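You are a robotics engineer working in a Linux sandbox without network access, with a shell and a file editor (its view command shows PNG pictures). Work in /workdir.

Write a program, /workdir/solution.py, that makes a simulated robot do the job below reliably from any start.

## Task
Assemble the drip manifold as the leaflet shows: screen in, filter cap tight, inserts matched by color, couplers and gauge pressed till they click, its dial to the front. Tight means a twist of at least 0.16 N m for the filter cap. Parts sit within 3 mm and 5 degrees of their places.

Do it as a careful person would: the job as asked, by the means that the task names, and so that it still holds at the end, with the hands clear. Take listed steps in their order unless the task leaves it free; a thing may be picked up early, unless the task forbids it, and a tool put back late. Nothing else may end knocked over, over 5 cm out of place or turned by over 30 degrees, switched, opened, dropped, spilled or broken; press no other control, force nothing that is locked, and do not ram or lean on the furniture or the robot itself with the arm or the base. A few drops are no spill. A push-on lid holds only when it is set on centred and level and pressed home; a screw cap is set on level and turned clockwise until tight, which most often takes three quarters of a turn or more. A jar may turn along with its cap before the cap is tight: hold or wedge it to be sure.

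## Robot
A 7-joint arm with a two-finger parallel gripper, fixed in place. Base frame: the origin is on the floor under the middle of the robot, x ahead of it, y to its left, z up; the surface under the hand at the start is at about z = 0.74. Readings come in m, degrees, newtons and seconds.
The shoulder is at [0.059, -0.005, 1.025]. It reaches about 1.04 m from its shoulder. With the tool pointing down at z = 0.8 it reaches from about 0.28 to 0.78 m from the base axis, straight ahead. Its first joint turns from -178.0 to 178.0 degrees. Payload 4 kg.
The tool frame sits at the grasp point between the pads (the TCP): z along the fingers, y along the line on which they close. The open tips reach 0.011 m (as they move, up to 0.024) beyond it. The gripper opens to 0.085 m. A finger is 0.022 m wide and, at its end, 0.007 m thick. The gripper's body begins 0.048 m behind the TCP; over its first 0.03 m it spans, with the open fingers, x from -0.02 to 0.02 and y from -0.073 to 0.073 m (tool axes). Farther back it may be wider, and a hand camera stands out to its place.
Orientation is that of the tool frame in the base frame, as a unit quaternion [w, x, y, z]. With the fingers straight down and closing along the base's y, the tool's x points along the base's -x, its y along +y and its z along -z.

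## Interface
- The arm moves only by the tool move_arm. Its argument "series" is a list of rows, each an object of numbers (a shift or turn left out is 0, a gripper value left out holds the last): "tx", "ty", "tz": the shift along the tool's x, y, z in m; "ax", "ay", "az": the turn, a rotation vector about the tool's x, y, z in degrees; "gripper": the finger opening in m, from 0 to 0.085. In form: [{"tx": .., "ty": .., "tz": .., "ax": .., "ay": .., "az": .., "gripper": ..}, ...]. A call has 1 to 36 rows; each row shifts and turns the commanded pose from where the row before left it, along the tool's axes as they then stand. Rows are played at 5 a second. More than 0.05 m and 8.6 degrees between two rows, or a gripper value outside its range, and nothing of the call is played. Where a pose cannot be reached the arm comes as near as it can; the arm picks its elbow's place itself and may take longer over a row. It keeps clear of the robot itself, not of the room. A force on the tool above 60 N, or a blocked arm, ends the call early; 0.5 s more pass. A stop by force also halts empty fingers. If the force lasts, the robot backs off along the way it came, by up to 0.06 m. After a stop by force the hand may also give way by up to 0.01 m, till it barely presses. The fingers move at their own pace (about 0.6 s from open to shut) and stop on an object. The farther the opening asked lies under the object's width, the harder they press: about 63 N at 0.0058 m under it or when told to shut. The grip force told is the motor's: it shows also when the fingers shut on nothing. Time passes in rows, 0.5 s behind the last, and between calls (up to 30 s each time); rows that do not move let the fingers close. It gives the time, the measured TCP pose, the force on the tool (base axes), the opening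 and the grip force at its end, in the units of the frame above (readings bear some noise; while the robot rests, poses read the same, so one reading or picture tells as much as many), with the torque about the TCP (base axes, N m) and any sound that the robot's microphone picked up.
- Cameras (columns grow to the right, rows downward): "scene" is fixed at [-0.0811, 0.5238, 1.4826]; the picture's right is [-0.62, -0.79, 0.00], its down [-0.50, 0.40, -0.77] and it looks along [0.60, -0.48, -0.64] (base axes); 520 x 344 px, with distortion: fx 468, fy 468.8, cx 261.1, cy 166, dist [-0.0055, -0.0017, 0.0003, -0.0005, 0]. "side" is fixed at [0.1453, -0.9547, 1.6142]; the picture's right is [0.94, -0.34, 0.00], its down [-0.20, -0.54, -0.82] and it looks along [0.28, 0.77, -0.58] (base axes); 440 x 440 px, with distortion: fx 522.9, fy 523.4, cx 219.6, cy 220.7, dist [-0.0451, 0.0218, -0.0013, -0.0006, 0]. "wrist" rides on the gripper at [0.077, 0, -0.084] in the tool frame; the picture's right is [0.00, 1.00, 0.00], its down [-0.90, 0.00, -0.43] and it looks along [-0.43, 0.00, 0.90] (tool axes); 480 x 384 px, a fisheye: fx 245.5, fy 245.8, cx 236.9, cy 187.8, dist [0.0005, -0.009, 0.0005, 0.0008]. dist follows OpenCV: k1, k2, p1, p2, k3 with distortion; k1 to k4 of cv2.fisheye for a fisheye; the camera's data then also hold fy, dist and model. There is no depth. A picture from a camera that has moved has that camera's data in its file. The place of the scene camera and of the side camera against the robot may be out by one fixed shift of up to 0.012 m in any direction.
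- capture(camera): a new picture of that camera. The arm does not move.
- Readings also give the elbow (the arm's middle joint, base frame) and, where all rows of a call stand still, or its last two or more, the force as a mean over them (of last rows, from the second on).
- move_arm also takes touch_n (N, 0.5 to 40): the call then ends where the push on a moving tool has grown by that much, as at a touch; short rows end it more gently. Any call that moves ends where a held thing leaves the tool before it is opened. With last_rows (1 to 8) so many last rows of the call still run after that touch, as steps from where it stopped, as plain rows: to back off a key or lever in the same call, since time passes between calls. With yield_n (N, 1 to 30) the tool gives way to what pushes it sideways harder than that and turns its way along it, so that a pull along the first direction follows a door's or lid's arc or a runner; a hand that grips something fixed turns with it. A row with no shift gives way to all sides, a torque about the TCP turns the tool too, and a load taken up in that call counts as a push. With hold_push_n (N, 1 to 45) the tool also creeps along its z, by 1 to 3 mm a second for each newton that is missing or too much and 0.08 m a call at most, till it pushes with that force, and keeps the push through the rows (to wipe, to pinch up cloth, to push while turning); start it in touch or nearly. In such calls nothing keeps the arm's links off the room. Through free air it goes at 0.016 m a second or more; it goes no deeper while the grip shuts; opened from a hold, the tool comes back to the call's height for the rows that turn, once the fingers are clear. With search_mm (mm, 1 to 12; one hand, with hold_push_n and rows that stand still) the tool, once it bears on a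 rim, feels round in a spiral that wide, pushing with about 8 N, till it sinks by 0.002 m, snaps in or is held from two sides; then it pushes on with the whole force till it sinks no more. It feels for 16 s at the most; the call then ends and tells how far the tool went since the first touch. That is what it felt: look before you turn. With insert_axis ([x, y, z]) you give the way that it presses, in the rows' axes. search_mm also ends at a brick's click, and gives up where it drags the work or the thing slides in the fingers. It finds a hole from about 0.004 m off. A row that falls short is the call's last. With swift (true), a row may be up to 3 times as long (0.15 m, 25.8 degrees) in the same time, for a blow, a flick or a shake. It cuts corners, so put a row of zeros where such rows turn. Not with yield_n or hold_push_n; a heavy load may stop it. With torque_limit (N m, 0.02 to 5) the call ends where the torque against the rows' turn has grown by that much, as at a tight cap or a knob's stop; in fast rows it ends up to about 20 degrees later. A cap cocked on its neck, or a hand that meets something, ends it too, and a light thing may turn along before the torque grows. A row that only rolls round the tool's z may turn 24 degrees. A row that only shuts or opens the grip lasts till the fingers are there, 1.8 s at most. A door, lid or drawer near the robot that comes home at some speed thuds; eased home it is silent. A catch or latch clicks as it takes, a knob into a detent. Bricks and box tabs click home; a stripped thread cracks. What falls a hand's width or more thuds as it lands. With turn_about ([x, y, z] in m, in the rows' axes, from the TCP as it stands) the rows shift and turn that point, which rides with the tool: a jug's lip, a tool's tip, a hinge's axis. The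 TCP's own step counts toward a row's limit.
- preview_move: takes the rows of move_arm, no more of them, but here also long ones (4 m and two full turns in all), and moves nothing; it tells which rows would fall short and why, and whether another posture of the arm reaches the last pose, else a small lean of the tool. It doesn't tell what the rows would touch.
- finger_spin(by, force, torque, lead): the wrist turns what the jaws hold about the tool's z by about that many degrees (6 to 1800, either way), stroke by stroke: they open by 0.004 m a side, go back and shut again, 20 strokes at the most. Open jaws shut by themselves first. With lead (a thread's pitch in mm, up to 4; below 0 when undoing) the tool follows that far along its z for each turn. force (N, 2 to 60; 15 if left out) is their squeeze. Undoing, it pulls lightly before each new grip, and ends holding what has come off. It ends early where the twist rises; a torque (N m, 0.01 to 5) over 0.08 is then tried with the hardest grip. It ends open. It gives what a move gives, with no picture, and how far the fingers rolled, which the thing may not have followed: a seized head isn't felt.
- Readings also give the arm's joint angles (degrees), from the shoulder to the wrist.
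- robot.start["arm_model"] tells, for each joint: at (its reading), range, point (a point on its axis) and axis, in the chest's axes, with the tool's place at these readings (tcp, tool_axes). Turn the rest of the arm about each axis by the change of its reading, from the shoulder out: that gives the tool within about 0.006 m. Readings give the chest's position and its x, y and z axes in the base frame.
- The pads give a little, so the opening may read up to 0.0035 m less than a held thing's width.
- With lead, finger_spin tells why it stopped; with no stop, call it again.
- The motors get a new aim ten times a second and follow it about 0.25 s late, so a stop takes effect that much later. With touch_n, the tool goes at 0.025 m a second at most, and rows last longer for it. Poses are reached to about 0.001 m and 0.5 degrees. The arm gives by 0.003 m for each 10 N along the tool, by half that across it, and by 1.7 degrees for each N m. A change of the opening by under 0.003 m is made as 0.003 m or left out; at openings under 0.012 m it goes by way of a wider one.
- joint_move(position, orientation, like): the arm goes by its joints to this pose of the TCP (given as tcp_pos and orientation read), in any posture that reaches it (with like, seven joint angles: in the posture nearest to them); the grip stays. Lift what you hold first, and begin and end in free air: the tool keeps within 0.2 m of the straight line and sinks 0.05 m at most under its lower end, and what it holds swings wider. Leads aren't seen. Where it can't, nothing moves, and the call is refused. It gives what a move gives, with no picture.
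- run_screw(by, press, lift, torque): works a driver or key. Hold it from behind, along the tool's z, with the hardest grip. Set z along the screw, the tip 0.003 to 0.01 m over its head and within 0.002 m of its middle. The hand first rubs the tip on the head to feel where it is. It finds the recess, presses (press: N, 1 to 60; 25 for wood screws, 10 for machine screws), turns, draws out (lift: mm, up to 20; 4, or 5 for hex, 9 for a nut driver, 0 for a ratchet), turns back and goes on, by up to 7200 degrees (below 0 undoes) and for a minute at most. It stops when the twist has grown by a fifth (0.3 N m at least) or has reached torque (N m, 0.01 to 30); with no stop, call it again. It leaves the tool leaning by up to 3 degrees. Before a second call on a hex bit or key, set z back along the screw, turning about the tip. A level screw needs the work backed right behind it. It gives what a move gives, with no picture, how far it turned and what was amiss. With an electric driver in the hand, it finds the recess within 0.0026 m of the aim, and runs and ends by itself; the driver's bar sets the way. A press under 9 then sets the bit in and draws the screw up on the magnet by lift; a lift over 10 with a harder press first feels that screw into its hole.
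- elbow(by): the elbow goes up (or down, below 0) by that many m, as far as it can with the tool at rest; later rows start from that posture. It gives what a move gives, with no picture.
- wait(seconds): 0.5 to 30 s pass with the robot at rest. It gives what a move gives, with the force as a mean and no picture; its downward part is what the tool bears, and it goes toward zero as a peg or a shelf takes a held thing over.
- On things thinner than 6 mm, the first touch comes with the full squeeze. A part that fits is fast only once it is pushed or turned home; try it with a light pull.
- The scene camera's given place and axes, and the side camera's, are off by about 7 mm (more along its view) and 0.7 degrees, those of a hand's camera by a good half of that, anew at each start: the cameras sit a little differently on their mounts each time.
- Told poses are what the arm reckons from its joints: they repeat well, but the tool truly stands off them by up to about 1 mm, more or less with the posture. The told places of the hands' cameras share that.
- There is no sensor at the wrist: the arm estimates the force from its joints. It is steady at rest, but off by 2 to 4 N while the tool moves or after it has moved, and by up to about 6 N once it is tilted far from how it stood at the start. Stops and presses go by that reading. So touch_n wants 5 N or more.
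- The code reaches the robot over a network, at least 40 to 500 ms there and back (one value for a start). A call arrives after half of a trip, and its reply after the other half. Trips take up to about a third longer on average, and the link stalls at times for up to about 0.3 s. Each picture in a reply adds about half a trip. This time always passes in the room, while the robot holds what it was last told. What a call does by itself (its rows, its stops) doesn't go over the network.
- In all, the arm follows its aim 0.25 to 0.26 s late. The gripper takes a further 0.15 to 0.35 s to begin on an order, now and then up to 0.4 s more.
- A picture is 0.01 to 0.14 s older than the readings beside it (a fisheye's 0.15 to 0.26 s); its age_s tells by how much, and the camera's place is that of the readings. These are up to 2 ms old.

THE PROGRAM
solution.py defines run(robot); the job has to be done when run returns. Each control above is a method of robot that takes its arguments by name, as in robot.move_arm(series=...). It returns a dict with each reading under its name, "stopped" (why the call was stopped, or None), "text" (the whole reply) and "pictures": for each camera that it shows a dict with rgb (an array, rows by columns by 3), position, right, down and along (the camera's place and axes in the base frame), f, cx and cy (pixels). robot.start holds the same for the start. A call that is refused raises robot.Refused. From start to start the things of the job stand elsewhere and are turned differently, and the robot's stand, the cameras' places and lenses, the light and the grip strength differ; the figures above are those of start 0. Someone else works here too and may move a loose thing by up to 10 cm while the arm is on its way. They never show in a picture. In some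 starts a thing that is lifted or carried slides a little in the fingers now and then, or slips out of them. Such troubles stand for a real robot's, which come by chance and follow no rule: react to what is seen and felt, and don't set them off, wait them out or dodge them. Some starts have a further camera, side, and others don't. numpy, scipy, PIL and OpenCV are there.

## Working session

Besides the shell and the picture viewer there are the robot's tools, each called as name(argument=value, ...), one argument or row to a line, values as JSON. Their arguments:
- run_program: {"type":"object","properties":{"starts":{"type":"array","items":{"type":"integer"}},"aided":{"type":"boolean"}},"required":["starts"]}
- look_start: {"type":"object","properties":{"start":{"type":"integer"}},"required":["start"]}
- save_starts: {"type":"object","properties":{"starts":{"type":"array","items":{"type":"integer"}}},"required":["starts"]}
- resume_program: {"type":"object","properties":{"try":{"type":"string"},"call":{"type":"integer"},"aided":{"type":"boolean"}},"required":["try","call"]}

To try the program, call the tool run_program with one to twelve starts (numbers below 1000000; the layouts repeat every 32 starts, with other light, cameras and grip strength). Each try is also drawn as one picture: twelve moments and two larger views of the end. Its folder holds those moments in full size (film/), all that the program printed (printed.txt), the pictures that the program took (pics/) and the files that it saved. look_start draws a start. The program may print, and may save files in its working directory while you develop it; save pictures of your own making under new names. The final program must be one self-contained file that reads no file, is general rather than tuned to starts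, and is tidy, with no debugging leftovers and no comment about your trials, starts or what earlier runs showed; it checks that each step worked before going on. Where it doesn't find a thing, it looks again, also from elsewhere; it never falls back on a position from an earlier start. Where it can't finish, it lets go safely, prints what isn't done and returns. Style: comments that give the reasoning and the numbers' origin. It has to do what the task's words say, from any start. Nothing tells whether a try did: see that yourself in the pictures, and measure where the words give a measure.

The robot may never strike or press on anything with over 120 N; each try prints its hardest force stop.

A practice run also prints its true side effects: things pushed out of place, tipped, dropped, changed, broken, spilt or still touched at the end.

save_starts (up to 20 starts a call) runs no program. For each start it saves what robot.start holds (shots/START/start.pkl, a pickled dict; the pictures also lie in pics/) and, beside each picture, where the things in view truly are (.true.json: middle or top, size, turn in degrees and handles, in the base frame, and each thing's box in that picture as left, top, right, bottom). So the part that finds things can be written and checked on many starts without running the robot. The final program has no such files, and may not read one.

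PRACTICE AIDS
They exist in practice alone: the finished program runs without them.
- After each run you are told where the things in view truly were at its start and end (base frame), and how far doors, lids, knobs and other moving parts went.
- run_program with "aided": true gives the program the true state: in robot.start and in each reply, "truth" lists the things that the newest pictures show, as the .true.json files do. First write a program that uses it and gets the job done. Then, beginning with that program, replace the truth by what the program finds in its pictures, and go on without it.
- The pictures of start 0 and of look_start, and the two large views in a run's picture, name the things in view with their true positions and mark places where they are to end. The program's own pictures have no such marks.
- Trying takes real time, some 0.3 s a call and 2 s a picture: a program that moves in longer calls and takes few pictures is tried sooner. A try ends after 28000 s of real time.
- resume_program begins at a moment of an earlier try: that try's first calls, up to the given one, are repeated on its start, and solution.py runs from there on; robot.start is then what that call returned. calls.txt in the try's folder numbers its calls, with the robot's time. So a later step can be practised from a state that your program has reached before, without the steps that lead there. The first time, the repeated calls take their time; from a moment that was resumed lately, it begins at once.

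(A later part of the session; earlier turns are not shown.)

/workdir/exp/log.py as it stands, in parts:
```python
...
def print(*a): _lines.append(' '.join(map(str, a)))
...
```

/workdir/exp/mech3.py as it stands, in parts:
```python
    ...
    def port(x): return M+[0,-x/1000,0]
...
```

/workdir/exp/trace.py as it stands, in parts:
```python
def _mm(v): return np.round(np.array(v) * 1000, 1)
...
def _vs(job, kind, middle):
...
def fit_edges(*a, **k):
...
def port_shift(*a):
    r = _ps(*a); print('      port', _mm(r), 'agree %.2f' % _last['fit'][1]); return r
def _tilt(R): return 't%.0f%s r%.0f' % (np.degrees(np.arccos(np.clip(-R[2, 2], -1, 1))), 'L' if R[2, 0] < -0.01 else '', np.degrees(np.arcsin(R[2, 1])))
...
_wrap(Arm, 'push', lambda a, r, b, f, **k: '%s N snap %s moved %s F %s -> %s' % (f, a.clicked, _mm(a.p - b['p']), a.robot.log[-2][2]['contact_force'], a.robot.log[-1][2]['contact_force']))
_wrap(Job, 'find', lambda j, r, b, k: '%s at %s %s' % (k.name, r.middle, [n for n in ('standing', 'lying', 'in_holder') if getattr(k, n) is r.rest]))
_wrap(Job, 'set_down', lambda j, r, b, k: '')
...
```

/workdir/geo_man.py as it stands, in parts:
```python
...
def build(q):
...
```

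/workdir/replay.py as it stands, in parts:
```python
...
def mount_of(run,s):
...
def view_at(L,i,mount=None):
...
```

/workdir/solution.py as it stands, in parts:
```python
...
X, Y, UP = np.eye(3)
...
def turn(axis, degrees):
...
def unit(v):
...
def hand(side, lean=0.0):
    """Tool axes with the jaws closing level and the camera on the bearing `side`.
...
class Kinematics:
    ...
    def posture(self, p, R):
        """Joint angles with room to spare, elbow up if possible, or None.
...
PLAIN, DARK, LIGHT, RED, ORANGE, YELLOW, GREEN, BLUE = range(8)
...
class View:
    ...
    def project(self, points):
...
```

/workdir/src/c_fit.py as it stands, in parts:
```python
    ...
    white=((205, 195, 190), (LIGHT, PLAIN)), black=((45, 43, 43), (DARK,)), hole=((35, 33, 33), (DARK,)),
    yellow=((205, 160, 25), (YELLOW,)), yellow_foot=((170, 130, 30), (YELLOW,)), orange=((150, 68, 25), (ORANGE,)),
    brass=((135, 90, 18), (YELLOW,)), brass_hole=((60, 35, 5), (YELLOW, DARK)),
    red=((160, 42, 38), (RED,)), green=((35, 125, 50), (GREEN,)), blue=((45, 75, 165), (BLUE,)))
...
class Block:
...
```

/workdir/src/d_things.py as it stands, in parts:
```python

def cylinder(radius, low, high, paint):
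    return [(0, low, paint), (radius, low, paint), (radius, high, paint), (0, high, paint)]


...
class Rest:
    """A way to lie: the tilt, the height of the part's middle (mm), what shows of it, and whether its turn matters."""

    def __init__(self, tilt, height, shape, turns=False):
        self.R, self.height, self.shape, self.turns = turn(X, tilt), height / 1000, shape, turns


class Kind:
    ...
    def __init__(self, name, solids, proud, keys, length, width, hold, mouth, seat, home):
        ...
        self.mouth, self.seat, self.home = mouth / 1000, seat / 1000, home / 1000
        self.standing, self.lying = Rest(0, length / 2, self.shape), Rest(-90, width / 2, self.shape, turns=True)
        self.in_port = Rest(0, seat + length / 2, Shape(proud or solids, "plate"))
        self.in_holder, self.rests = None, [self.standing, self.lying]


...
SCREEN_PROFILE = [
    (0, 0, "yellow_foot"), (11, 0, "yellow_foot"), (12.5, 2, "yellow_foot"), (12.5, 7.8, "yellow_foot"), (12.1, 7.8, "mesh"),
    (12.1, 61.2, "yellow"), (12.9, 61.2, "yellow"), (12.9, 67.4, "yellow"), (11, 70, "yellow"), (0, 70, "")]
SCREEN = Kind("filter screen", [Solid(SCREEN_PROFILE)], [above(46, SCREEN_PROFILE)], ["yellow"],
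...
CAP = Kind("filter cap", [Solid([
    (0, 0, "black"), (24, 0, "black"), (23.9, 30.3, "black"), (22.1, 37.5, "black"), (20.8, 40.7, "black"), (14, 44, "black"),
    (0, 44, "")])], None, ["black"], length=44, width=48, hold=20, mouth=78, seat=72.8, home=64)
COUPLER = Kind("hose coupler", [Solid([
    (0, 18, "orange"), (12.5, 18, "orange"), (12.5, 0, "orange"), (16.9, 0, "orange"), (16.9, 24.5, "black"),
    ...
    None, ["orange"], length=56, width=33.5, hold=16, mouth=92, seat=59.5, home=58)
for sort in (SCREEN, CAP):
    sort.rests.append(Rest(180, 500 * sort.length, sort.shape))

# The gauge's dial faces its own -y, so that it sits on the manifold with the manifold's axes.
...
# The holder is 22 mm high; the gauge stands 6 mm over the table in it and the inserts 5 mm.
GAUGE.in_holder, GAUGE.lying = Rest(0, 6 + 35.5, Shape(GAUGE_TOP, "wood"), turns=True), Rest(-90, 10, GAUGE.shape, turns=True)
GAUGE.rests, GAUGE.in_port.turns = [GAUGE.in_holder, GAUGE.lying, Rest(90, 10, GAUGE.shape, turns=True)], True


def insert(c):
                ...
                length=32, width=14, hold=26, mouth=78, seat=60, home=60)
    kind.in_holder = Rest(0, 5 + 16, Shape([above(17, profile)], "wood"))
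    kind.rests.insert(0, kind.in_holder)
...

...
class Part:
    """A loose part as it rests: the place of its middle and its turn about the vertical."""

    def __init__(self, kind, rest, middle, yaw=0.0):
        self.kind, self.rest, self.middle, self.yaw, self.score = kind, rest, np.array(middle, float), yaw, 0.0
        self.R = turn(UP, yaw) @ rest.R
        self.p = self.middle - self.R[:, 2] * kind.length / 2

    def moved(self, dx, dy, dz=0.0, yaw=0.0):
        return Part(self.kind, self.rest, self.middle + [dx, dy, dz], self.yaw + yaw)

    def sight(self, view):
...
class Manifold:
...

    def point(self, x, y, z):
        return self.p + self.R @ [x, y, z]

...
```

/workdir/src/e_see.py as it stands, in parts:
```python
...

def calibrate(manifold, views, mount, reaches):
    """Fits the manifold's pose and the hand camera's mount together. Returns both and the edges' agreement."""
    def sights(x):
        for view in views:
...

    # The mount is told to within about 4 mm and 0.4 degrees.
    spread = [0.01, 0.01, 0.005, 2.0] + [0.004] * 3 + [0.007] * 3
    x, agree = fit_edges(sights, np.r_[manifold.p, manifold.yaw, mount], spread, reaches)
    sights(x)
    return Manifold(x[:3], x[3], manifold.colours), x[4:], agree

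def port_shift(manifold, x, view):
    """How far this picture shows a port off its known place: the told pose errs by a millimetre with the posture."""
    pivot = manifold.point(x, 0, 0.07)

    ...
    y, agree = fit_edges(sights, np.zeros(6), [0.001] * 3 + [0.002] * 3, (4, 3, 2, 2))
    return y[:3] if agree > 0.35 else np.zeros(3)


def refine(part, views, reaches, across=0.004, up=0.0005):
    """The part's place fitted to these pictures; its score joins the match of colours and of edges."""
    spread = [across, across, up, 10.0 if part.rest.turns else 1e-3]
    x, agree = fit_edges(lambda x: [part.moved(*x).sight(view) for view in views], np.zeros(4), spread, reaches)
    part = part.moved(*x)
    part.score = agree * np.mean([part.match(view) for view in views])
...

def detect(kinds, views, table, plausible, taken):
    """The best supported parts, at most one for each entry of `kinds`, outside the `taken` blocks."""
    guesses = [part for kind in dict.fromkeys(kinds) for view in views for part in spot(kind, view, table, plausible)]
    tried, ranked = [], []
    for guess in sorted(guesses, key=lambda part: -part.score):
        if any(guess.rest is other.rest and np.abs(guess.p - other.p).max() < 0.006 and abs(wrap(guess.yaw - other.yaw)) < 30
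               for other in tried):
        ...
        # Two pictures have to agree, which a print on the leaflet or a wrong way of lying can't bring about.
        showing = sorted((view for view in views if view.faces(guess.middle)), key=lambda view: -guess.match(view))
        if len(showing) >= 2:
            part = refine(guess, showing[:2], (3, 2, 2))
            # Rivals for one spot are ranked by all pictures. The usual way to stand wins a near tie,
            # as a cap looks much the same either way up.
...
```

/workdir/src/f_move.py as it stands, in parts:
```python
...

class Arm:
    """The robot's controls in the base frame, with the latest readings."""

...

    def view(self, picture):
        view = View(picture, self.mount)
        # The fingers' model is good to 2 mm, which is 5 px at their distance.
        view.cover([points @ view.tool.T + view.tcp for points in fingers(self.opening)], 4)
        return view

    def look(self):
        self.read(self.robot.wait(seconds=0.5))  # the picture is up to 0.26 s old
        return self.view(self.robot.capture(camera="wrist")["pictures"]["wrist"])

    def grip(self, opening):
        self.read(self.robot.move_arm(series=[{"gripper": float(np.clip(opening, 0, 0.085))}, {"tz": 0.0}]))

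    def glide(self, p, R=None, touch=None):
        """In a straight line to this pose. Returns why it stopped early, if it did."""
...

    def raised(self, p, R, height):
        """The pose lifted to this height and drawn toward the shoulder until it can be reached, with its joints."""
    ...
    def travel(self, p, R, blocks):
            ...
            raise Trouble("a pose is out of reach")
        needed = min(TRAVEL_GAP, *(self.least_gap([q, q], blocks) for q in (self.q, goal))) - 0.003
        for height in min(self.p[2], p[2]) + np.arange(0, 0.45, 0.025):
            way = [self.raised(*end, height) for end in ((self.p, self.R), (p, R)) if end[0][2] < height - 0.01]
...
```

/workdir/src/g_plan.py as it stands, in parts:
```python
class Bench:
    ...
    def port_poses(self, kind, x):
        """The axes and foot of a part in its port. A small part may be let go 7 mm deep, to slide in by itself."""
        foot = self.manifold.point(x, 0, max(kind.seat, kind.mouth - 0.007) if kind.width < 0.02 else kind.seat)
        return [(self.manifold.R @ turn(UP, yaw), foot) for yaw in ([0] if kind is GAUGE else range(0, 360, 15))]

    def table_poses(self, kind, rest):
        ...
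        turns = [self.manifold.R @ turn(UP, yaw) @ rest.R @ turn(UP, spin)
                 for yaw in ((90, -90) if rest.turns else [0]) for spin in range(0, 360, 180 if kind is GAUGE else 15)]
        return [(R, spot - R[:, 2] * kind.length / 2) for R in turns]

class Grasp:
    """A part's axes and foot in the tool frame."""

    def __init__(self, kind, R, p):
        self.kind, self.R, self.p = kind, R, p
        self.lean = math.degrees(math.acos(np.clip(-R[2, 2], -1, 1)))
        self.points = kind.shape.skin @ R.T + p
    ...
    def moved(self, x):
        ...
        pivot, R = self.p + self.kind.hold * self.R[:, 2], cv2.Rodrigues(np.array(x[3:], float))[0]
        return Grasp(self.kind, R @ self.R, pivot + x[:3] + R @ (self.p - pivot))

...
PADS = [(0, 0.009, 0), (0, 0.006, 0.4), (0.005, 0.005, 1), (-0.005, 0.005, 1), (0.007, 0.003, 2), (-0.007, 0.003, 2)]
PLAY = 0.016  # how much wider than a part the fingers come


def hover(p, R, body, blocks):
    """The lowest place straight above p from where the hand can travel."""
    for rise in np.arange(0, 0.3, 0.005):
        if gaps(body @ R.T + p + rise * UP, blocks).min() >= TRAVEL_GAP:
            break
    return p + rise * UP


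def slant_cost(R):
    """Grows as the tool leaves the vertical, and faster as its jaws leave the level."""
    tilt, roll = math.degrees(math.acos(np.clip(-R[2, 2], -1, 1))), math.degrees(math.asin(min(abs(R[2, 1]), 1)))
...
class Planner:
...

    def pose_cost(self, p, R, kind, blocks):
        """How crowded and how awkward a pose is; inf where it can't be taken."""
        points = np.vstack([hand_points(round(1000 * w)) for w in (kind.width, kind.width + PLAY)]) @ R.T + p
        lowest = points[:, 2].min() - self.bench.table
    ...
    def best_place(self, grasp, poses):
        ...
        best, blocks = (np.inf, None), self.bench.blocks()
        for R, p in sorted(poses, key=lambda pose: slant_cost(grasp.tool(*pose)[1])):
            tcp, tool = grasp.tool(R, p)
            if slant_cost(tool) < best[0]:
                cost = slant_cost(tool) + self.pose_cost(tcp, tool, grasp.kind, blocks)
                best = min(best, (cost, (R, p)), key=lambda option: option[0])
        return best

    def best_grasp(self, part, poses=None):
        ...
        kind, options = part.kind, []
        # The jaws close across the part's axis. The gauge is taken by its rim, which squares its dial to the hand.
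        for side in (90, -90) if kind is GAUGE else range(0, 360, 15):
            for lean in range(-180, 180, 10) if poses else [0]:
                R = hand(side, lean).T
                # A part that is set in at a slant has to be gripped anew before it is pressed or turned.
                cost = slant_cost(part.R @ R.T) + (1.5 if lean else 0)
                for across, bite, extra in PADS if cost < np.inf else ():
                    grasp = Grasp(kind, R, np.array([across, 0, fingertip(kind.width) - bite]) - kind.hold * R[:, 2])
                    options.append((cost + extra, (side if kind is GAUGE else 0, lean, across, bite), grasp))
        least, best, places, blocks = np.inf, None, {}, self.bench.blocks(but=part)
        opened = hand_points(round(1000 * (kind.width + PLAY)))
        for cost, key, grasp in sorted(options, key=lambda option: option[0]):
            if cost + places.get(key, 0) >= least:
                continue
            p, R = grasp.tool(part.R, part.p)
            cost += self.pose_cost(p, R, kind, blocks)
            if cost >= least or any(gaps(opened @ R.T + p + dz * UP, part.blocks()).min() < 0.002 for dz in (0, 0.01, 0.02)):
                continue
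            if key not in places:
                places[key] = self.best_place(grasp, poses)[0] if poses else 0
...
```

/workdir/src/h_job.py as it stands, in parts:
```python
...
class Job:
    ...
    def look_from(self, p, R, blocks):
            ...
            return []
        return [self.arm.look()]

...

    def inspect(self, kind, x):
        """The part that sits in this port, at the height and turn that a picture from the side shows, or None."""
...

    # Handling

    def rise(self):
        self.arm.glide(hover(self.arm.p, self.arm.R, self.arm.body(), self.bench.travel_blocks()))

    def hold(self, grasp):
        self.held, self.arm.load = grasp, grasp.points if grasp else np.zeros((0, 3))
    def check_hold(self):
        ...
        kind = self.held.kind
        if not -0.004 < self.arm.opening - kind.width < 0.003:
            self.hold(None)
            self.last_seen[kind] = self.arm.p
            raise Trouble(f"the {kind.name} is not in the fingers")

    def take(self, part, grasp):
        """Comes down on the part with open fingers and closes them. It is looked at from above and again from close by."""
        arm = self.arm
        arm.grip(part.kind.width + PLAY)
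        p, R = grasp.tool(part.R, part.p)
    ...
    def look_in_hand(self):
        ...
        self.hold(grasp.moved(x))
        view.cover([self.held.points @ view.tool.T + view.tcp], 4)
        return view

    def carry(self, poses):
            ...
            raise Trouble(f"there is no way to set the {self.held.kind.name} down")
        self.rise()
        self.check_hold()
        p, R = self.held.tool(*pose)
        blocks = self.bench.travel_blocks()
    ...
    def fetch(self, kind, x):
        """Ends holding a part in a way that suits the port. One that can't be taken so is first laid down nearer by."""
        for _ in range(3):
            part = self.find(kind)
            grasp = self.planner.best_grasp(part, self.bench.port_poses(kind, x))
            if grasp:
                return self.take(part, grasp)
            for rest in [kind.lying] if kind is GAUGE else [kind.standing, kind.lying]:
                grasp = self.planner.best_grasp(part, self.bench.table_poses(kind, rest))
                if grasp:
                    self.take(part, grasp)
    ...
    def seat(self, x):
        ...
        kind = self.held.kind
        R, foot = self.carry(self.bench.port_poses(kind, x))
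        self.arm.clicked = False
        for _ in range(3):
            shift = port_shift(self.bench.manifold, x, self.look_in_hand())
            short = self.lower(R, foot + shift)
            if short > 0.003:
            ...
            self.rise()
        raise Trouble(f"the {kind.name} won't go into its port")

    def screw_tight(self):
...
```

View /workdir/view/a.png

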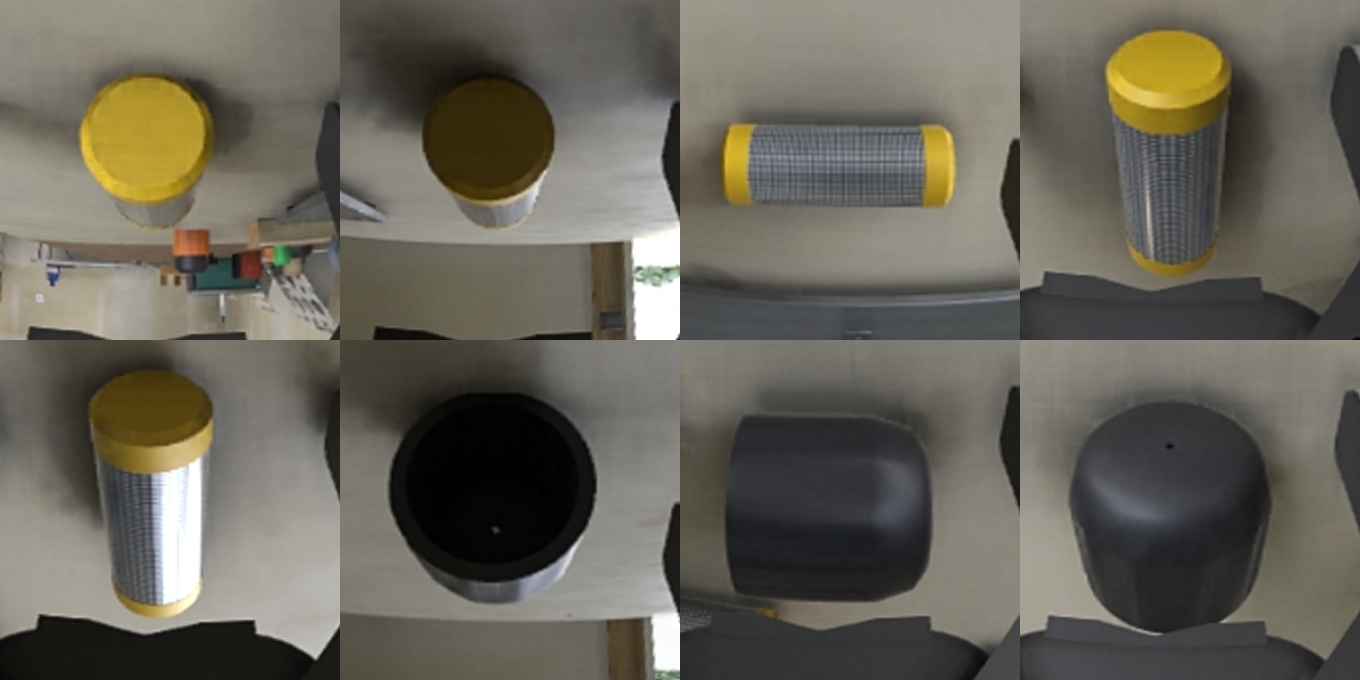

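```bash
cd /workdir && python3 - <<'E'
def sub(p,*pairs):
    s=open(p).read()
    for a,b in pairs:
        assert s.count(a)==1,(p,a,s.count(a))
        s=s.replace(a,b)
    open(p,'w').write(s)
sub('src/c_fit.py',
('''    yellow=((205, 160, 25), (YELLOW,)), yellow_foot=((170, 130, 30), (YELLOW,)), orange=((150, 68, 25), (ORANGE,)),
''','''    bore=((12, 12, 12), (DARK,)), yellow=((190, 147, 27), (YELLOW,)), orange=((150, 68, 25), (ORANGE,)),
'''))
sub('src/d_things.py',
('''    (0, 0, "yellow_foot"), (11, 0, "yellow_foot"), (12.5, 2, "yellow_foot"), (12.5, 7.8, "yellow_foot"), (12.1, 7.8, "mesh"),
    (12.1, 61.2, "yellow"), (12.9, 61.2, "yellow"), (12.9, 67.4, "yellow"), (11, 70, "yellow"), (0, 70, "")]''',
'''    (0, 0, "yellow"), (11, 0, "yellow"), (12.9, 2.4, "yellow"), (12.9, 8.5, "yellow"), (12.2, 8.5, "mesh"),
    (12.2, 61.5, "yellow"), (12.9, 61.5, "yellow"), (12.9, 67.6, "yellow"), (11, 70, "yellow"), (0, 70, "")]'''),
('''    (0, 0, "black"), (24, 0, "black"), (23.9, 30.3, "black"), (22.1, 37.5, "black"), (20.8, 40.7, "black"), (14, 44, "black"),
    (0, 44, "")])], None, ["black"], length=44, width=48, hold=20, mouth=78, seat=72.8, home=64)
''','''    (0, 36, "bore"), (20.3, 36, "bore"), (20.3, 0, "black"), (24, 0, "black"), (23.9, 30.3, "black"), (22.1, 37.5, "black"),
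    (20.8, 40.7, "black"), (14, 44, "black"), (0, 44, "")])],
    None, ["black"], length=44, width=48, hold=20, mouth=78, seat=72.8, home=64)
CAP.rests.append(Rest(turn(X, 180), 22, CAP.shape))
'''),
('''for sort in (SCREEN, CAP):
    sort.rests.append(Rest(180, 500 * sort.length, sort.shape))
''',''),
('''    """A way to lie: the tilt, the height of the part's middle (mm), what shows of it, and whether its turn matters."""

    def __init__(self, tilt, height, shape, turns=False):
        self.R, self.height, self.shape, self.turns = turn(X, tilt), height / 1000, shape, turns
''','''    """A way to lie: the part's axes, the height of its middle (mm), what shows of it, and whether its turn matters."""

    def __init__(self, R, height, shape, turns=False):
        self.R, self.height, self.shape, self.turns = R, height / 1000, shape, turns
        self.lies = abs(R[2, 2]) < 0.5
'''),
('''        self.standing, self.lying = Rest(0, length / 2, self.shape), Rest(-90, width / 2, self.shape, turns=True)
        self.in_port = Rest(0, seat''','''        self.standing, self.lying = Rest(UPRIGHT, length / 2, self.shape), Rest(LYING, width / 2, self.shape, turns=True)
        self.in_port = Rest(UPRIGHT, seat'''),
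('''def cylinder(radius''','''UPRIGHT, LYING = np.eye(3), turn(X, -90)


def cylinder(radius'''),
('''GAUGE.in_holder, GAUGE.lying = Rest(0, 6 + 35.5, Shape(GAUGE_TOP, "wood"), turns=True), Rest(-90, 10, GAUGE.shape, turns=True)
GAUGE.rests, GAUGE.in_port.turns = [GAUGE.in_holder, GAUGE.lying, Rest(90, 10, GAUGE.shape, turns=True)], True
''','''GAUGE.in_holder, GAUGE.in_port.turns = Rest(UPRIGHT, 6 + 35.5, Shape(GAUGE_TOP, "wood"), turns=True), True
# Out of it, the gauge lies on its back, on its face, or on its rim with the stem sloping down by 16 degrees.
GAUGE.rests = [GAUGE.in_holder] + [Rest(turn(X, slope) @ LYING @ turn(UP, roll), height, GAUGE.shape, turns=True)
                                   for roll, slope, height in ((0, 0, 10), (180, 0, 10), (90, 16, 16.5), (-90, 16, 16.5))]
GAUGE.lying = GAUGE.rests[1]
'''),
('kind.in_holder = Rest(0, 5 + 16,','kind.in_holder = Rest(UPRIGHT, 5 + 16,'),
('''    """A loose part as it rests: the place of its middle and its turn about the vertical."""

    def __init__(self, kind, rest, middle, yaw=0.0):
        self.kind, self.rest, self.middle, self.yaw, self.score = kind, rest, np.array(middle, float), yaw, 0.0
        self.R = turn(UP, yaw) @ rest.R
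        self.p = self.middle - self.R[:, 2] * kind.length / 2

    def moved(self, dx, dy, dz=0.0, yaw=0.0):
        return Part(self.kind, self.rest, self.middle + [dx, dy, dz], self.yaw + yaw)
''','''    """A loose part as it rests: the place of its middle, its turn about the vertical and, if it leans on something, its slope."""

    def __init__(self, kind, rest, middle, yaw=0.0, slope=0.0):
        self.kind, self.rest, self.middle, self.yaw, self.slope = kind, rest, np.array(middle, float), yaw, slope
        self.R = turn(UP, yaw) @ turn(X, slope) @ rest.R
        self.p = self.middle - self.R[:, 2] * kind.length / 2
        self.score = 0.0

    def moved(self, dx, dy, dz=0.0, yaw=0.0, slope=0.0):
        return Part(self.kind, self.rest, self.middle + [dx, dy, dz], self.yaw + yaw, self.slope + slope)
'''),
('''    def point(self, x, y, z):
''','''    def at(self, p, yaw):
        other = copy.copy(self)
        other.p, other.yaw, other.R = np.array(p, float), yaw, turn(UP, yaw)
        return other

    def point(self, x, y, z):
'''))
sub('src/e_see.py',
('''def calibrate(manifold, views, mount, reaches):
    """Fits the manifold's pose and the hand camera's mount together. Returns both and the edges' agreement."""
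''','''def calibrate(manifold, views, mount, reaches, doubt=1.0):
    """Fits the manifold's pose and the hand camera's mount together. Returns both and the edges' agreement."""
'''),
('''    # The mount is told to within about 4 mm and 0.4 degrees.
    spread = [0.01, 0.01, 0.005, 2.0] + [0.004] * 3 + [0.007] * 3
''','''    # The mount is told to within about 4 mm and 0.4 degrees; `doubt` is the share of that which is still open.
    spread = [0.01, 0.01, 0.005, 2.0] + [0.004 * doubt] * 3 + [0.007 * doubt] * 3
'''),
('return Manifold(x[:3], x[3], manifold.colours), x[4:], agree','return manifold.at(x[:3], x[3]), x[4:], agree'),
('''    """How far this picture shows a port off its known place: the told pose errs by a millimetre with the posture."""
''','''    """How far this picture shows a port off its known place, as the told pose errs by a millimetre with the posture.

    None if the manifold isn't there."""
'''),
('return y[:3] if agree > 0.35 else np.zeros(3)','return y[:3] if agree > 0.35 else None'),
('''def refine(part, views, reaches, across=0.004, up=0.0005):
    """The part's place fitted to these pictures; its score joins the match of colours and of edges."""
    spread = [across, across, up, 10.0 if part.rest.turns else 1e-3]
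    x, agree = fit_edges(lambda x: [part.moved(*x).sight(view) for view in views], np.zeros(4), spread, reaches)
''','''def refine(part, views, reaches, across=0.004, up=0.0005, slope=1e-3):
    """The part's place fitted to these pictures; its score joins the match of colours and of edges."""
    spread = [across, across, up, 10.0 if part.rest.turns else 1e-3, slope]
    x, agree = fit_edges(lambda x: [part.moved(*x).sight(view) for view in views], np.zeros(5), spread, reaches)
'''),
('''def detect(kinds, views, table, plausible, taken):
    """The best supported parts, at most one for each entry of `kinds`, outside the `taken` blocks."""
    guesses = [part for kind in dict.fromkeys(kinds) for view in views for part in spot(kind, view, table, plausible)]
    tried, ranked = [], []
    for guess in sorted(guesses, key=lambda part: -part.score):
''','''def triangulate(guess, source, views):
    """A guess from one picture, fitted to two. A dropped part may lie on the plate or the holder, or lean on either."""
    def two_best(part):
        return sorted(((part.match(view), i) for i, view in enumerate(views)), reverse=True)[:2]

    pixel = source.project(guess.middle)
    levels = [guess.moved(*(source.on_level(pixel, guess.middle[2] + rise) - guess.middle))
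              for rise in ([0] if guess.rest is guess.kind.in_holder else (0, 0.005, 0.01, 0.016, 0.022))]
    pair = [views[i] for _, i in two_best(guess)]
    flat = refine(guess, pair, (3, 2, 2))
    raised = max(levels, key=lambda part: sum(match for match, _ in two_best(part)))
    if flat.score > 0.6 or len(levels) == 1:
        return flat
    pair = [views[i] for _, i in two_best(raised)]
    raised = refine(raised, pair, (5, 4, 3, 2, 2), up=0.004, slope=10.0 if guess.rest.lies else 1e-3)
    # Lying flat on the table is by far the likeliest, and nothing sinks into the table.
    return raised if raised.score > flat.score + 0.1 and raised.middle[2] > guess.middle[2] else flat


def detect(kinds, views, table, plausible, taken):
    """The best supported parts, at most one for each entry of `kinds`, outside the `taken` blocks."""
    guesses = [(part, view) for kind in dict.fromkeys(kinds) for view in views for part in spot(kind, view, table, plausible)]
    tried, ranked = [], []
    for guess, source in sorted(guesses, key=lambda entry: -entry[0].score):
'''),
('''        showing = sorted((view for view in views if view.faces(guess.middle)), key=lambda view: -guess.match(view))
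        if len(showing) >= 2:
            part = refine(guess, showing[:2], (3, 2, 2))
''','''        showing = [view for view in views if view.faces(guess.middle)]
        if len(showing) >= 2:
            part = triangulate(guess, source, showing)
'''))
sub('src/f_move.py',
('''class Arm:
''','''def hover(p, R, body, blocks):
    """The lowest place straight above p from where the hand can travel."""
    for rise in np.arange(0, 0.3, 0.005):
        if gaps(body @ R.T + p + rise * UP, blocks).min() >= TRAVEL_GAP:
            break
    return p + rise * UP


class Arm:
'''),
('''    def view(self, picture):
        view = View(picture, self.mount)
        # The fingers' model is good to 2 mm, which is 5 px at their distance.
        view.cover([points @ view.tool.T + view.tcp for points in fingers(self.opening)], 4)
        return view

    def look(self):
        self.read(self.robot.wait(seconds=0.5))  # the picture is up to 0.26 s old
        return self.view(self.robot.capture(camera="wrist")["pictures"]["wrist"])
''','''    def view(self, picture):
        view = View(picture, self.mount)
        # The fingers' model is good to 2 mm, which is 5 px at their distance.
        view.cover([points @ view.tool.T + view.tcp for points in fingers(self.opening)], 4)
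        return view

    def mask_load(self, view):
        view.cover([self.load @ view.tool.T + view.tcp] if len(self.load) else [], 4)
        return view

    def look(self):
        self.read(self.robot.wait(seconds=0.5))  # the picture is up to 0.26 s old
        return self.view(self.robot.capture(camera="wrist")["pictures"]["wrist"])
'''),
('''    def raised(self, p, R, height):''','''    def rise(self, blocks):
        """Straight up till the hand is clear of the blocks."""
        if gaps(self.body() @ self.R.T + self.p, blocks).min() < TRAVEL_GAP - 0.003:
            self.glide(hover(self.p, self.R, self.body(), blocks))

    def raised(self, p, R, height):'''),
('''        needed = min(TRAVEL_GAP, *(self.least_gap([q, q], blocks) for q in (self.q, goal))) - 0.003
''','''        self.rise(blocks)
        needed = max(min(TRAVEL_GAP, *(self.least_gap([q, q], blocks) for q in (self.q, goal))) - 0.003, 0.003)
'''))
s=open('src/g_plan.py').read(); a=s.index('def hover('); b=s.index('def slant_cost'); open('src/g_plan.py','w').write(s[:a]+s[b:])
sub('src/g_plan.py',
('''        """The axes and foot of a part in its port. A small part may be let go 7 mm deep, to slide in by itself."""
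        foot = self.manifold.point(x, 0, max(kind.seat, kind.mouth - 0.007) if kind.width < 0.02 else kind.seat)
        return [(self.manifold.R @ turn(UP, yaw), foot) for yaw in ([0] if kind is GAUGE else range(0, 360, 15))]
''','''        """The axes, foot and cost for a part in its port. A small part may be let go 7 mm deep, to slide in by itself.

        A gauge that can't be set in with its dial to the front is turned later, which is a detour."""
        foot = self.manifold.point(x, 0, max(kind.seat, kind.mouth - 0.007) if kind.width < 0.02 else kind.seat)
        return [(self.manifold.R @ turn(UP, yaw), foot, 6 if yaw and kind is GAUGE else 0) for yaw in range(0, 360, 15)]
'''),
('''for spin in range(0, 360, 180 if kind is GAUGE else 15)]
        return [(R, spot - R[:, 2] * kind.length / 2) for R in turns]''','''for spin in ([0] if kind is GAUGE else range(0, 360, 15))]
        return [(R, spot - R[:, 2] * kind.length / 2, 0) for R in turns]'''),
('''    """A part's axes and foot in the tool frame."""

    def __init__(self, kind, R, p):
        self.kind, self.R, self.p = kind, R, p
''','''    """A part's axes and foot in the tool frame, its width between the pads, and the opening that they come with."""

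    def __init__(self, kind, R, p, width, opening):
        self.kind, self.R, self.p, self.width, self.opening = kind, R, p, width, opening
'''),
('return Grasp(self.kind, R @ self.R, pivot + x[:3] + R @ (self.p - pivot))','return Grasp(self.kind, R @ self.R, pivot + x[:3] + R @ (self.p - pivot), self.width, self.opening)'),
('''PLAY = 0.016  # how much wider than a part the fingers come
''','''PLAYS = [(0.016, 0), (0.008, 2.5)]  # how much wider than a part the fingers come, and the cost of less room for error
'''),
('''    def pose_cost(self, p, R, kind, blocks):''','''    def pose_cost(self, p, R, grasp, blocks):'''),
('for w in (kind.width, kind.width + PLAY)]','for w in (grasp.width, grasp.opening)]'),
('''        for R, p in sorted(poses, key=lambda pose: slant_cost(grasp.tool(*pose)[1])):
            tcp, tool = grasp.tool(R, p)
            if slant_cost(tool) < best[0]:
                cost = slant_cost(tool) + self.pose_cost(tcp, tool, grasp.kind, blocks)
                best = min(best, (cost, (R, p)), key=lambda option: option[0])
''','''        options = [(slant_cost(grasp.tool(R, p)[1]) + extra, R, p) for R, p, extra in poses]
        for cost, R, p in sorted(options, key=lambda option: option[0]):
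            if cost < best[0]:
                cost += self.pose_cost(*grasp.tool(R, p), grasp, blocks)
                best = min(best, (cost, (R, p)), key=lambda option: option[0])
'''),
('''        # The jaws close across the part's axis. The gauge is taken by its rim, which squares its dial to the hand.
        for side in (90, -90) if kind is GAUGE else range(0, 360, 15):
            for lean in range(-180, 180, 10) if poses else [0]:
                R = hand(side, lean).T
                # A part that is set in at a slant has to be gripped anew before it is pressed or turned.
                cost = slant_cost(part.R @ R.T) + (1.5 if lean else 0)
                for across, bite, extra in PADS if cost < np.inf else ():
                    grasp = Grasp(kind, R, np.array([across, 0, fingertip(kind.width) - bite]) - kind.hold * R[:, 2])
                    options.append((cost + extra, (side if kind is GAUGE else 0, lean, across, bite), grasp))
        least, best, places, blocks = np.inf, None, {}, self.bench.blocks(but=part)
        opened = hand_points(round(1000 * (kind.width + PLAY)))
        for cost, key, grasp in sorted(options, key=lambda option: option[0]):
            if cost + places.get(key, 0) >= least:
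                continue
            p, R = grasp.tool(part.R, part.p)
            cost += self.pose_cost(p, R, kind, blocks)
            if cost >= least or any(gaps(opened @ R.T + p + dz * UP, part.blocks()).min() < 0.002 for dz in (0, 0.01, 0.02)):
                continue
''','''        # The jaws close across the part's axis. The gauge is taken by its rim, and by its faces only if need be.
        for side in range(0, 360, 90 if kind is GAUGE else 15):
            width, extra = (0.02, 6) if kind is GAUGE and side % 180 == 0 else (kind.width, 0)
            for lean in range(-180, 180, 10) if poses else [0]:
                R = hand(side, lean).T
                # A part that is set in at a slant has to be gripped anew before it is pressed or turned.
                cost = slant_cost(part.R @ R.T) + extra + (1.5 if lean else 0)
                for (across, bite, shallow), (play, tight) in itertools.product(PADS, PLAYS) if cost < np.inf else ():
                    foot = np.array([across, 0, fingertip(width) - bite]) - kind.hold * R[:, 2]
                    key = (side if kind is GAUGE else 0, lean, across, bite, play)
                    options.append((cost + shallow + tight, key, (kind, R, foot, width, width + play)))
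        least, best, places, blocks = np.inf, None, {}, self.bench.blocks(but=part)
        for cost, key, hold in sorted(options, key=lambda option: option[0]):
            if cost + places.get(key, 0) >= least:
                continue
            grasp = Grasp(*hold)
            p, R = grasp.tool(part.R, part.p)
            cost += self.pose_cost(p, R, grasp, blocks)
            opened = hand_points(round(1000 * grasp.opening)) @ R.T + p
            if cost >= least or any(gaps(opened + dz * UP, part.blocks()).min() < 0.002 for dz in (0, 0.01, 0.02)):
                continue
'''))
s=open('src/h_job.py').read(); a=s.index('    def inspect('); b=s.index('    # Handling')
s=s[:a]+'''    def relocate(self):
        """Finds the manifold anew, as it isn't fixed to the table either."""
        old, table = self.bench.manifold, self.bench.table
        places = [(0.1, 0, 0.27, 0, -10), (0, 0, 0.27, 90, 0), (-0.05, 0, 0.27, 180, -10)]
        views = self.tour(old, places, self.bench.fixtures + [layer(table + 0.13)])
        guesses = [old] + [old.at(guess.p, guess.yaw) for guess in (rough_manifold(view, table) for view in views) if guess]
        fits = [calibrate(guess, views, self.arm.mount, (12, 8, 5, 3, 2, 2), doubt=0.01) for guess in guesses if views]
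        manifold, _, agree = max(fits, key=lambda fit: fit[2], default=(None, None, 0))
        if agree < 0.35:
            raise Trouble("the manifold is not where it was")
        self.bench.manifold = manifold

    def inspect(self, kind, x):
        """The part that sits in this port, at the height and turn that a picture from the side shows, or None."""
        self.arm.grip(0.085)
        for side in (270, 0, 180) if kind is GAUGE else (90, 0, 180):
            manifold = self.bench.manifold
            guesses = [Part(kind, kind.in_port, manifold.point(x, 0, height + kind.length / 2), manifold.yaw + yaw)
                       for height in np.arange(kind.home, kind.mouth, 0.006) for yaw in range(0, 360, 20 if kind is GAUGE else 360)]
            blocks = self.bench.travel_blocks() + guesses[-1].blocks()
            for view in self.tour(manifold, [(x, 0, kind.mouth + kind.length + 0.015, side, 20)], blocks):
                bare = copy.copy(view)
                bare.cover([kind.in_port.shape.skin @ part.R.T + part.p for part in guesses], 4)
                shift = port_shift(manifold, x, bare)
                if shift is None:
                    self.relocate()
                    continue
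                likely = sorted((part.moved(*shift) for part in guesses), key=lambda part: -part.match(view))[:6]
                seen = max((refine(part, [view], (5, 3, 2, 2), across=0.0003, up=0.004) for part in likely),
                           key=lambda part: part.score)
                if seen.score > 0.3:
                    placed = seen.moved(*-shift)
                    placed.score = seen.score
                    return placed
        return None

'''+s[b:]
open('src/h_job.py','w').write(s)
sub('src/h_job.py',
('return [self.arm.look()]','return [self.arm.mask_load(self.arm.look())]'),
('''        self.arm.glide(hover(self.arm.p, self.arm.R, self.arm.body(), self.bench.travel_blocks()))

    def hold''','''        self.arm.rise(self.bench.travel_blocks())

    def hold'''),
('if not -0.004 < self.arm.opening - kind.width < 0.003:','if not -0.004 < self.arm.opening - self.held.width < 0.003:'),
('arm.grip(part.kind.width + PLAY)','arm.grip(grasp.opening)'),
('''        view.cover([self.held.points @ view.tool.T + view.tcp], 4)
        return view
''','''        return self.arm.mask_load(view)
'''),
('''        self.hold(None)
        arm.grip(kind.width + PLAY)
        blocks = self.bench.travel_blocks() + [solid.block(R, foot) for solid in kind.shape.solids]
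        arm.glide(hover(arm.p, arm.R, arm.body(), blocks))
''','''        arm.grip(self.held.opening)
        self.hold(None)
        arm.rise(self.bench.travel_blocks() + [solid.block(R, foot) for solid in kind.shape.solids])
'''),
('''        R, foot = self.carry(self.bench.port_poses(kind, x))
        self.arm.clicked = False
        for _ in range(3):
            shift = port_shift(self.bench.manifold, x, self.look_in_hand())
''','''        for _ in range(3):
            R, foot = self.carry(self.bench.port_poses(kind, x))
            self.arm.clicked = False
            shift = port_shift(self.bench.manifold, x, self.look_in_hand())
            if shift is None:
                self.relocate()
                continue
'''),
('''                return
            self.rise()
        raise Trouble(f"the {kind.name} won't''','''                return
        raise Trouble(f"the {kind.name} won't'''))
sub('exp/trace.py',("print('      port', _mm(r), 'agree","print('      port', r if r is None else _mm(r), 'agree"),
("[n for n in ('standing', 'lying', 'in_holder') if getattr(k, n) is r.rest]))","(k.rests.index(r.rest), round(r.yaw), round(r.slope), round(r.score, 2), _vs(j, k, r.middle))))"))
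E
cat > exp/drop.py <<'E'

import random
_carry = Job.carry
_done = set()
def carry(self, poses):
    kind, arm = self.held.kind, self.arm
    rng = random.Random(str(self.robot.start['tcp_pos']) + kind.name + str(SEED))
    if kind not in _done and rng.random() < CHANCE.get(kind.name.split()[-1], 0):
        _done.add(kind)
        f = rng.choice([0, 0.05, 0.15, 0.3, 0.5, 0.7, 0.9]); goal = poses[0][1]
        d = (goal - arm.p) * [1, 1, 0]
        if f == 0: arm.glide(arm.p + rng.uniform(0.03, 0.08) * UP)
        else:
            self.rise(); p = arm.p + f * d
            arm.travel(hover(p, arm.R, arm.body(), self.bench.travel_blocks()), arm.R, self.bench.travel_blocks())
        v = unit(d) * rng.uniform(0.003, 0.012) * (0.3 if f == 0 else 1) + 0.003 * UP
        row = dict(zip(('tx', 'ty', 'tz'), map(float, v @ arm.R)))
        arm.read(self.robot.move_arm(series=[dict(row, gripper=arm.opening + 0.012)] + [row] * 3))
        arm.grip(0); print('  DROP', kind.name, f)
    return _carry(self, poses)
Job.carry = carry
E
cat > build.sh <<'E'
#!/bin/bash
# ./build.sh final | dev | drop SEED "{chances}" | NAME
cd /workdir
case "$1" in
  final) cat src/*.py > solution.py;;
  dev) cat src/*.py exp/log.py exp/trace.py > solution.py;;
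  drop) (cat src/*.py exp/log.py exp/trace.py exp/drop.py; echo "SEED = $2; CHANCE = $3") > solution.py;;
  *) cat src/*.py exp/$1.py exp/log.py > solution.py;;
esac
python3 -c "import solution"
E
./build.sh drop 1 "dict(screen=1,cap=0.5,insert=0.4,coupler=0.5,gauge=1)"; cat t_survey.py; cat runs/01[23]_start*/{printed,trace}.txt 2>/dev/null | grep "^      port" | awk '{print $NF}' | sort -n | head -5 | xargs
```

```text
from dev import *
ims=[]
for s in (1,4,5,6,7,9,12,15,16,19):
    L=runlog('009',s); V=pics(L); T=things(L); t0=time.time()
    m=rough_manifold(V[0],0.74); m,_,_=calibrate(m,V[:1],np.zeros(6),(12,8,5,3,2))
    m,mount,agree=calibrate(m,V,np.zeros(6),(10,6,4,3,2,2))
    t1=time.time()
    print(s,'man',m.p,round(m.yaw,2),'mount',(mount[:3]*1000).round(1),np.degrees(mount[3:]).round(2),round(agree,2))
    lf=find_leaflet(V[:3],m); hs=find_hose(V,m); t2=time.time()
    tl=[t for t in T if t['name']=='leaflet'][0]; th=[t for t in T if 'hose' in t['name'] and 'coil' in t['name']][0]
    foot=lf[0].centre-lf[0].R[:,2]*0.1485
    print('   leaflet',(foot+lf[1].R[:,1]*0.0965-tl['centre'])[:2].round(3),round(bearing(lf[1].R[:,0])-tl['yaw'],1),'hose',[(h.centre-th['centre']).round(3) for h in hs])
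    kinds=[SCREEN,CAP,GAUGE,*INSERTS.values()]+[COUPLER]*3
    P=detect(kinds,V,m.p[2],lambda p: np.linalg.norm(p-m.p)<0.6 and all(b.distance(p)>0 for b in lf+hs),m.blocks()+lf+hs)
    o=[]
    for p in P:
        t=min(T,key=lambda t:np.linalg.norm(t['centre']-p.middle))
        o.append('%s/%d %.2f %s%s'%(p.kind.name.split()[p.kind not in INSERTS.values()],p.kind.rests.index(p.rest),p.score,((p.middle-t['centre'])*1000).round().astype(int),' %.0f'%wrap(p.yaw-t['yaw']) if p.rest.turns else ''))
    print('  ',len(P),'; '.join(o)); print('   time %.1f %.1f %.1f'%(t1-t0,t2-t1,time.time()-t2))
    if s==5: ims=[draw(v,lf+hs+[b for p in P for b in p.blocks()]) for v in V]
mont(ims,4,'view/a.png')
0.47 0.49 0.50 0.50 0.51
```

```bash
cd /workdir && (python3 t_survey.py | grep -v "leaflet\|man " | cut -c1-330) & python3 - <<'E'
from replay import *
import re
rng=np.random.default_rng(0); res={}
for run,s in (('013',8),('013',11),('012',4)):
    L,m,mount=mount_of(run,s); f=(glob.glob(f'runs/{run}_start{s}/trace.txt')+[f'runs/{run}_start{s}/printed.txt'])[0]
    steps=[(SCREEN,FILTER_X),(CAP,FILTER_X)]+[(INSERTS[c],x) for c,x in zip(m.colours,OUTLETS_X)]+[(COUPLER,x) for x in OUTLETS_X]+[(GAUGE,GAUGE_X)]
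    for l in open(f):
        if l.strip().endswith('fitted'): m.add(*steps.pop(0))
        g=re.search(r'\[(\d+)\] look_in_hand',l)
        if g:
            v=view_at(L,int(g.group(1)),mount); kind,x=steps[0]
            v.cover([Block(np.eye(3),v.tcp,[1,1,1]).centre+prism([(-20,-25),(20,-25),(20,30),(-20,30)],20)@v.tool.T],4)
            for d in (0,0.004,0.008,0.02,0.065):
                for a in ((0,) if d==0 else (0,45,90,180)):
                    mm=m.at(m.p+d*heading(m.yaw+a),m.yaw); pivot=mm.point(x,0,0.07)
                    y,ag=fit_edges(lambda y:[(mm.shape,v,cv2.Rodrigues(y[3:])[0]@mm.R,pivot+y[:3]+cv2.Rodrigues(y[3:])[0]@(mm.p-pivot))],np.zeros(6),[0.001]*3+[0.002]*3,(4,3,2,2))
                    res.setdefault((d,a),[]).append((ag,np.linalg.norm((y[:3]+mm.p-m.p)[:2])))
for k,v in res.items():
    v=np.array(v); print(k,'agree',np.percentile(v[:,0],[0,50,100]).round(2),'err mm when >0.35',(1000*v[v[:,0]>0.35,1]).max(initial=0).round(1),(v[:,0]>0.35).sum(),(v[:,0]>0.42).sum())
E
wait
```

```text
(0, 0) agree [0.5  0.62 0.78] err mm when >0.35 0.6 29 29
(0.004, 0) agree [0.49 0.61 0.75] err mm when >0.35 1.6 29 29
(0.004, 45) agree [0.32 0.6  0.82] err mm when >0.35 3.1 26 25
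(0.004, 90) agree [0.35 0.61 0.76] err mm when >0.35 2.7 28 25
(0.004, 180) agree [0.46 0.62 0.77] err mm when >0.35 4.0 29 29
(0.008, 0) agree [0.19 0.27 0.65] err mm when >0.35 4.4 7 6
(0.008, 45) agree [0.06 0.32 0.7 ] err mm when >0.35 4.5 8 2
(0.008, 90) agree [0.06 0.13 0.48] err mm when >0.35 2.7 3 2
(0.008, 180) agree [0.2  0.25 0.52] err mm when >0.35 4.3 5 4
(0.02, 0) agree [0.09 0.22 0.29] err mm when >0.35 0.0 0 0
(0.02, 45) agree [0.04 0.11 0.16] err mm when >0.35 0.0 0 0
(0.02, 90) agree [0.06 0.13 0.23] err mm when >0.35 0.0 0 0
(0.02, 180) agree [0.14 0.21 0.29] err mm when >0.35 0.0 0 0
(0.065, 0) agree [0.07 0.21 0.28] err mm when >0.35 0.0 0 0
(0.065, 45) agree [0.04 0.1  0.13] err mm when >0.35 0.0 0 0
(0.065, 90) agree [0.04 0.1  0.18] err mm when >0.35 0.0 0 0
(0.065, 180) agree [0.06 0.18 0.29] err mm when >0.35 0.0 0 0
   9 coupler/1 0.88 [-2  0  1] 180; cap/0 0.81 [-1 -1  0]; coupler/0 0.83 [-1  0  0]; coupler/0 0.76 [-1  0  1]; screen/0 0.74 [-1 -1  0]; gauge/0 0.65 [-1  0  1] -1; red/0 0.62 [-1 -1  1]; green/0 0.61 [-1  1  1]; blue/0 0.54 [-2 -1  1]
   time 1.4 0.9 33.6
   9 cap/0 0.67 [1 2 0]; coupler/1 0.75 [1 1 1] -180; coupler/0 0.75 [1 0 0]; screen/0 0.70 [0 1 0]; gauge/0 0.69 [1 1 0] 0; coupler/1 0.78 [1 1 0] -180; green/0 0.63 [1 1 0]; red/0 0.53 [1 0 0]; blue/0 0.56 [1 1 0]
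   time 1.3 0.8 30.2
   9 coupler/0 0.87 [1 0 0]; coupler/1 0.87 [1 0 0] -179; cap/0 0.81 [0 0 0]; coupler/0 0.79 [ 0 -1  0]; screen/0 0.75 [1 0 0]; red/0 0.69 [1 0 0]; gauge/0 0.79 [1 0 0] 0; green/0 0.63 [1 0 0]; blue/0 0.58 [0 0 0]
   time 1.4 0.8 29.5
   9 coupler/1 0.91 [-2  1  1] 180; cap/0 0.71 [-2 -1  0]; coupler/0 0.83 [-2  1  0]; screen/0 0.66 [0 0 0]; coupler/0 0.74 [-2  0  1]; gauge/0 0.69 [-2  1  1] -2; red/0 0.58 [-1  1  0]; green/0 0.62 [-2  0  0]; blue/0 0.55 [-1  2  0]
   time 1.3 0.8 31.7
   9 coupler/0 0.85 [ 0  2 -1]; coupler/0 0.90 [1 2 0]; screen/0 0.86 [-1  1  0]; cap/0 0.68 [-1  1  0]; coupler/0 0.88 [1 1 0]; gauge/0 0.82 [0 2 0] 0; red/0 0.64 [0 2 0]; green/0 0.62 [0 2 0]; blue/0 0.60 [0 1 0]
   time 1.3 0.8 31.7
   9 cap/0 0.83 [0 0 0]; screen/0 0.77 [0 0 0]; coupler/0 0.82 [ 0 -1  1]; coupler/0 0.85 [0 0 0]; coupler/0 0.87 [ 0 -2  0]; gauge/0 0.63 [0 0 1] -1; green/0 0.69 [0 0 0]; red/0 0.63 [-1 -1  0]; blue/0 0.61 [ 0 -1  1]
   time 1.4 0.9 31.0
   9 coupler/1 0.91 [0 0 0] 180; coupler/0 0.87 [ 0 -1 -1]; screen/0 0.76 [ 1  1 -1]; cap/0 0.68 [ 0  1 -1]; coupler/0 0.75 [ 0 -1 -1]; gauge/0 0.75 [ 0  0 -1] -1; red/0 0.62 [ 1 -1 -1]; green/0 0.59 [ 0  0 -1]; blue/0 0.63 [ 0  0 -1]
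   time 1.4 0.8 32.9
   9 coupler/1 0.86 [1 0 0] -179; cap/0 0.78 [0 1 0]; coupler/0 0.69 [1 1 0]; coupler/0 0.75 [1 0 0]; screen/0 0.58 [0 1 0]; red/0 0.55 [0 0 0]; green/0 0.58 [0 0 0]; blue/0 0.51 [1 0 0]; gauge/0 0.65 [0 0 0] 0
   time 1.5 0.9 32.6
   9 coupler/0 0.86 [ 1 -1  0]; cap/0 0.81 [1 0 0]; coupler/0 0.88 [ 0 -1  0]; screen/0 0.79 [1 1 0]; gauge/0 0.77 [ 0 -1  0] 0; coupler/0 0.85 [ 0 -1  0]; red/0 0.70 [ 0 -1  0]; green/0 0.66 [0 0 0]; blue/0 0.63 [ 0 -1  0]
   time 1.5 0.9 32.6
   9 coupler/1 0.91 [ 1  1 -1] 180; coupler/0 0.91 [ 2  1 -1]; cap/0 0.77 [-1  3 -1]; screen/0 0.83 [0 1 0]; coupler/0 0.84 [ 1  2 -1]; gauge/0 0.71 [1 2 0] -0; red/0 0.70 [ 1  2 -1]; green/0 0.66 [ 2  2 -1]; blue/0 0.61 [ 1  2 -1]
   time 1.5 0.9 38.3
```

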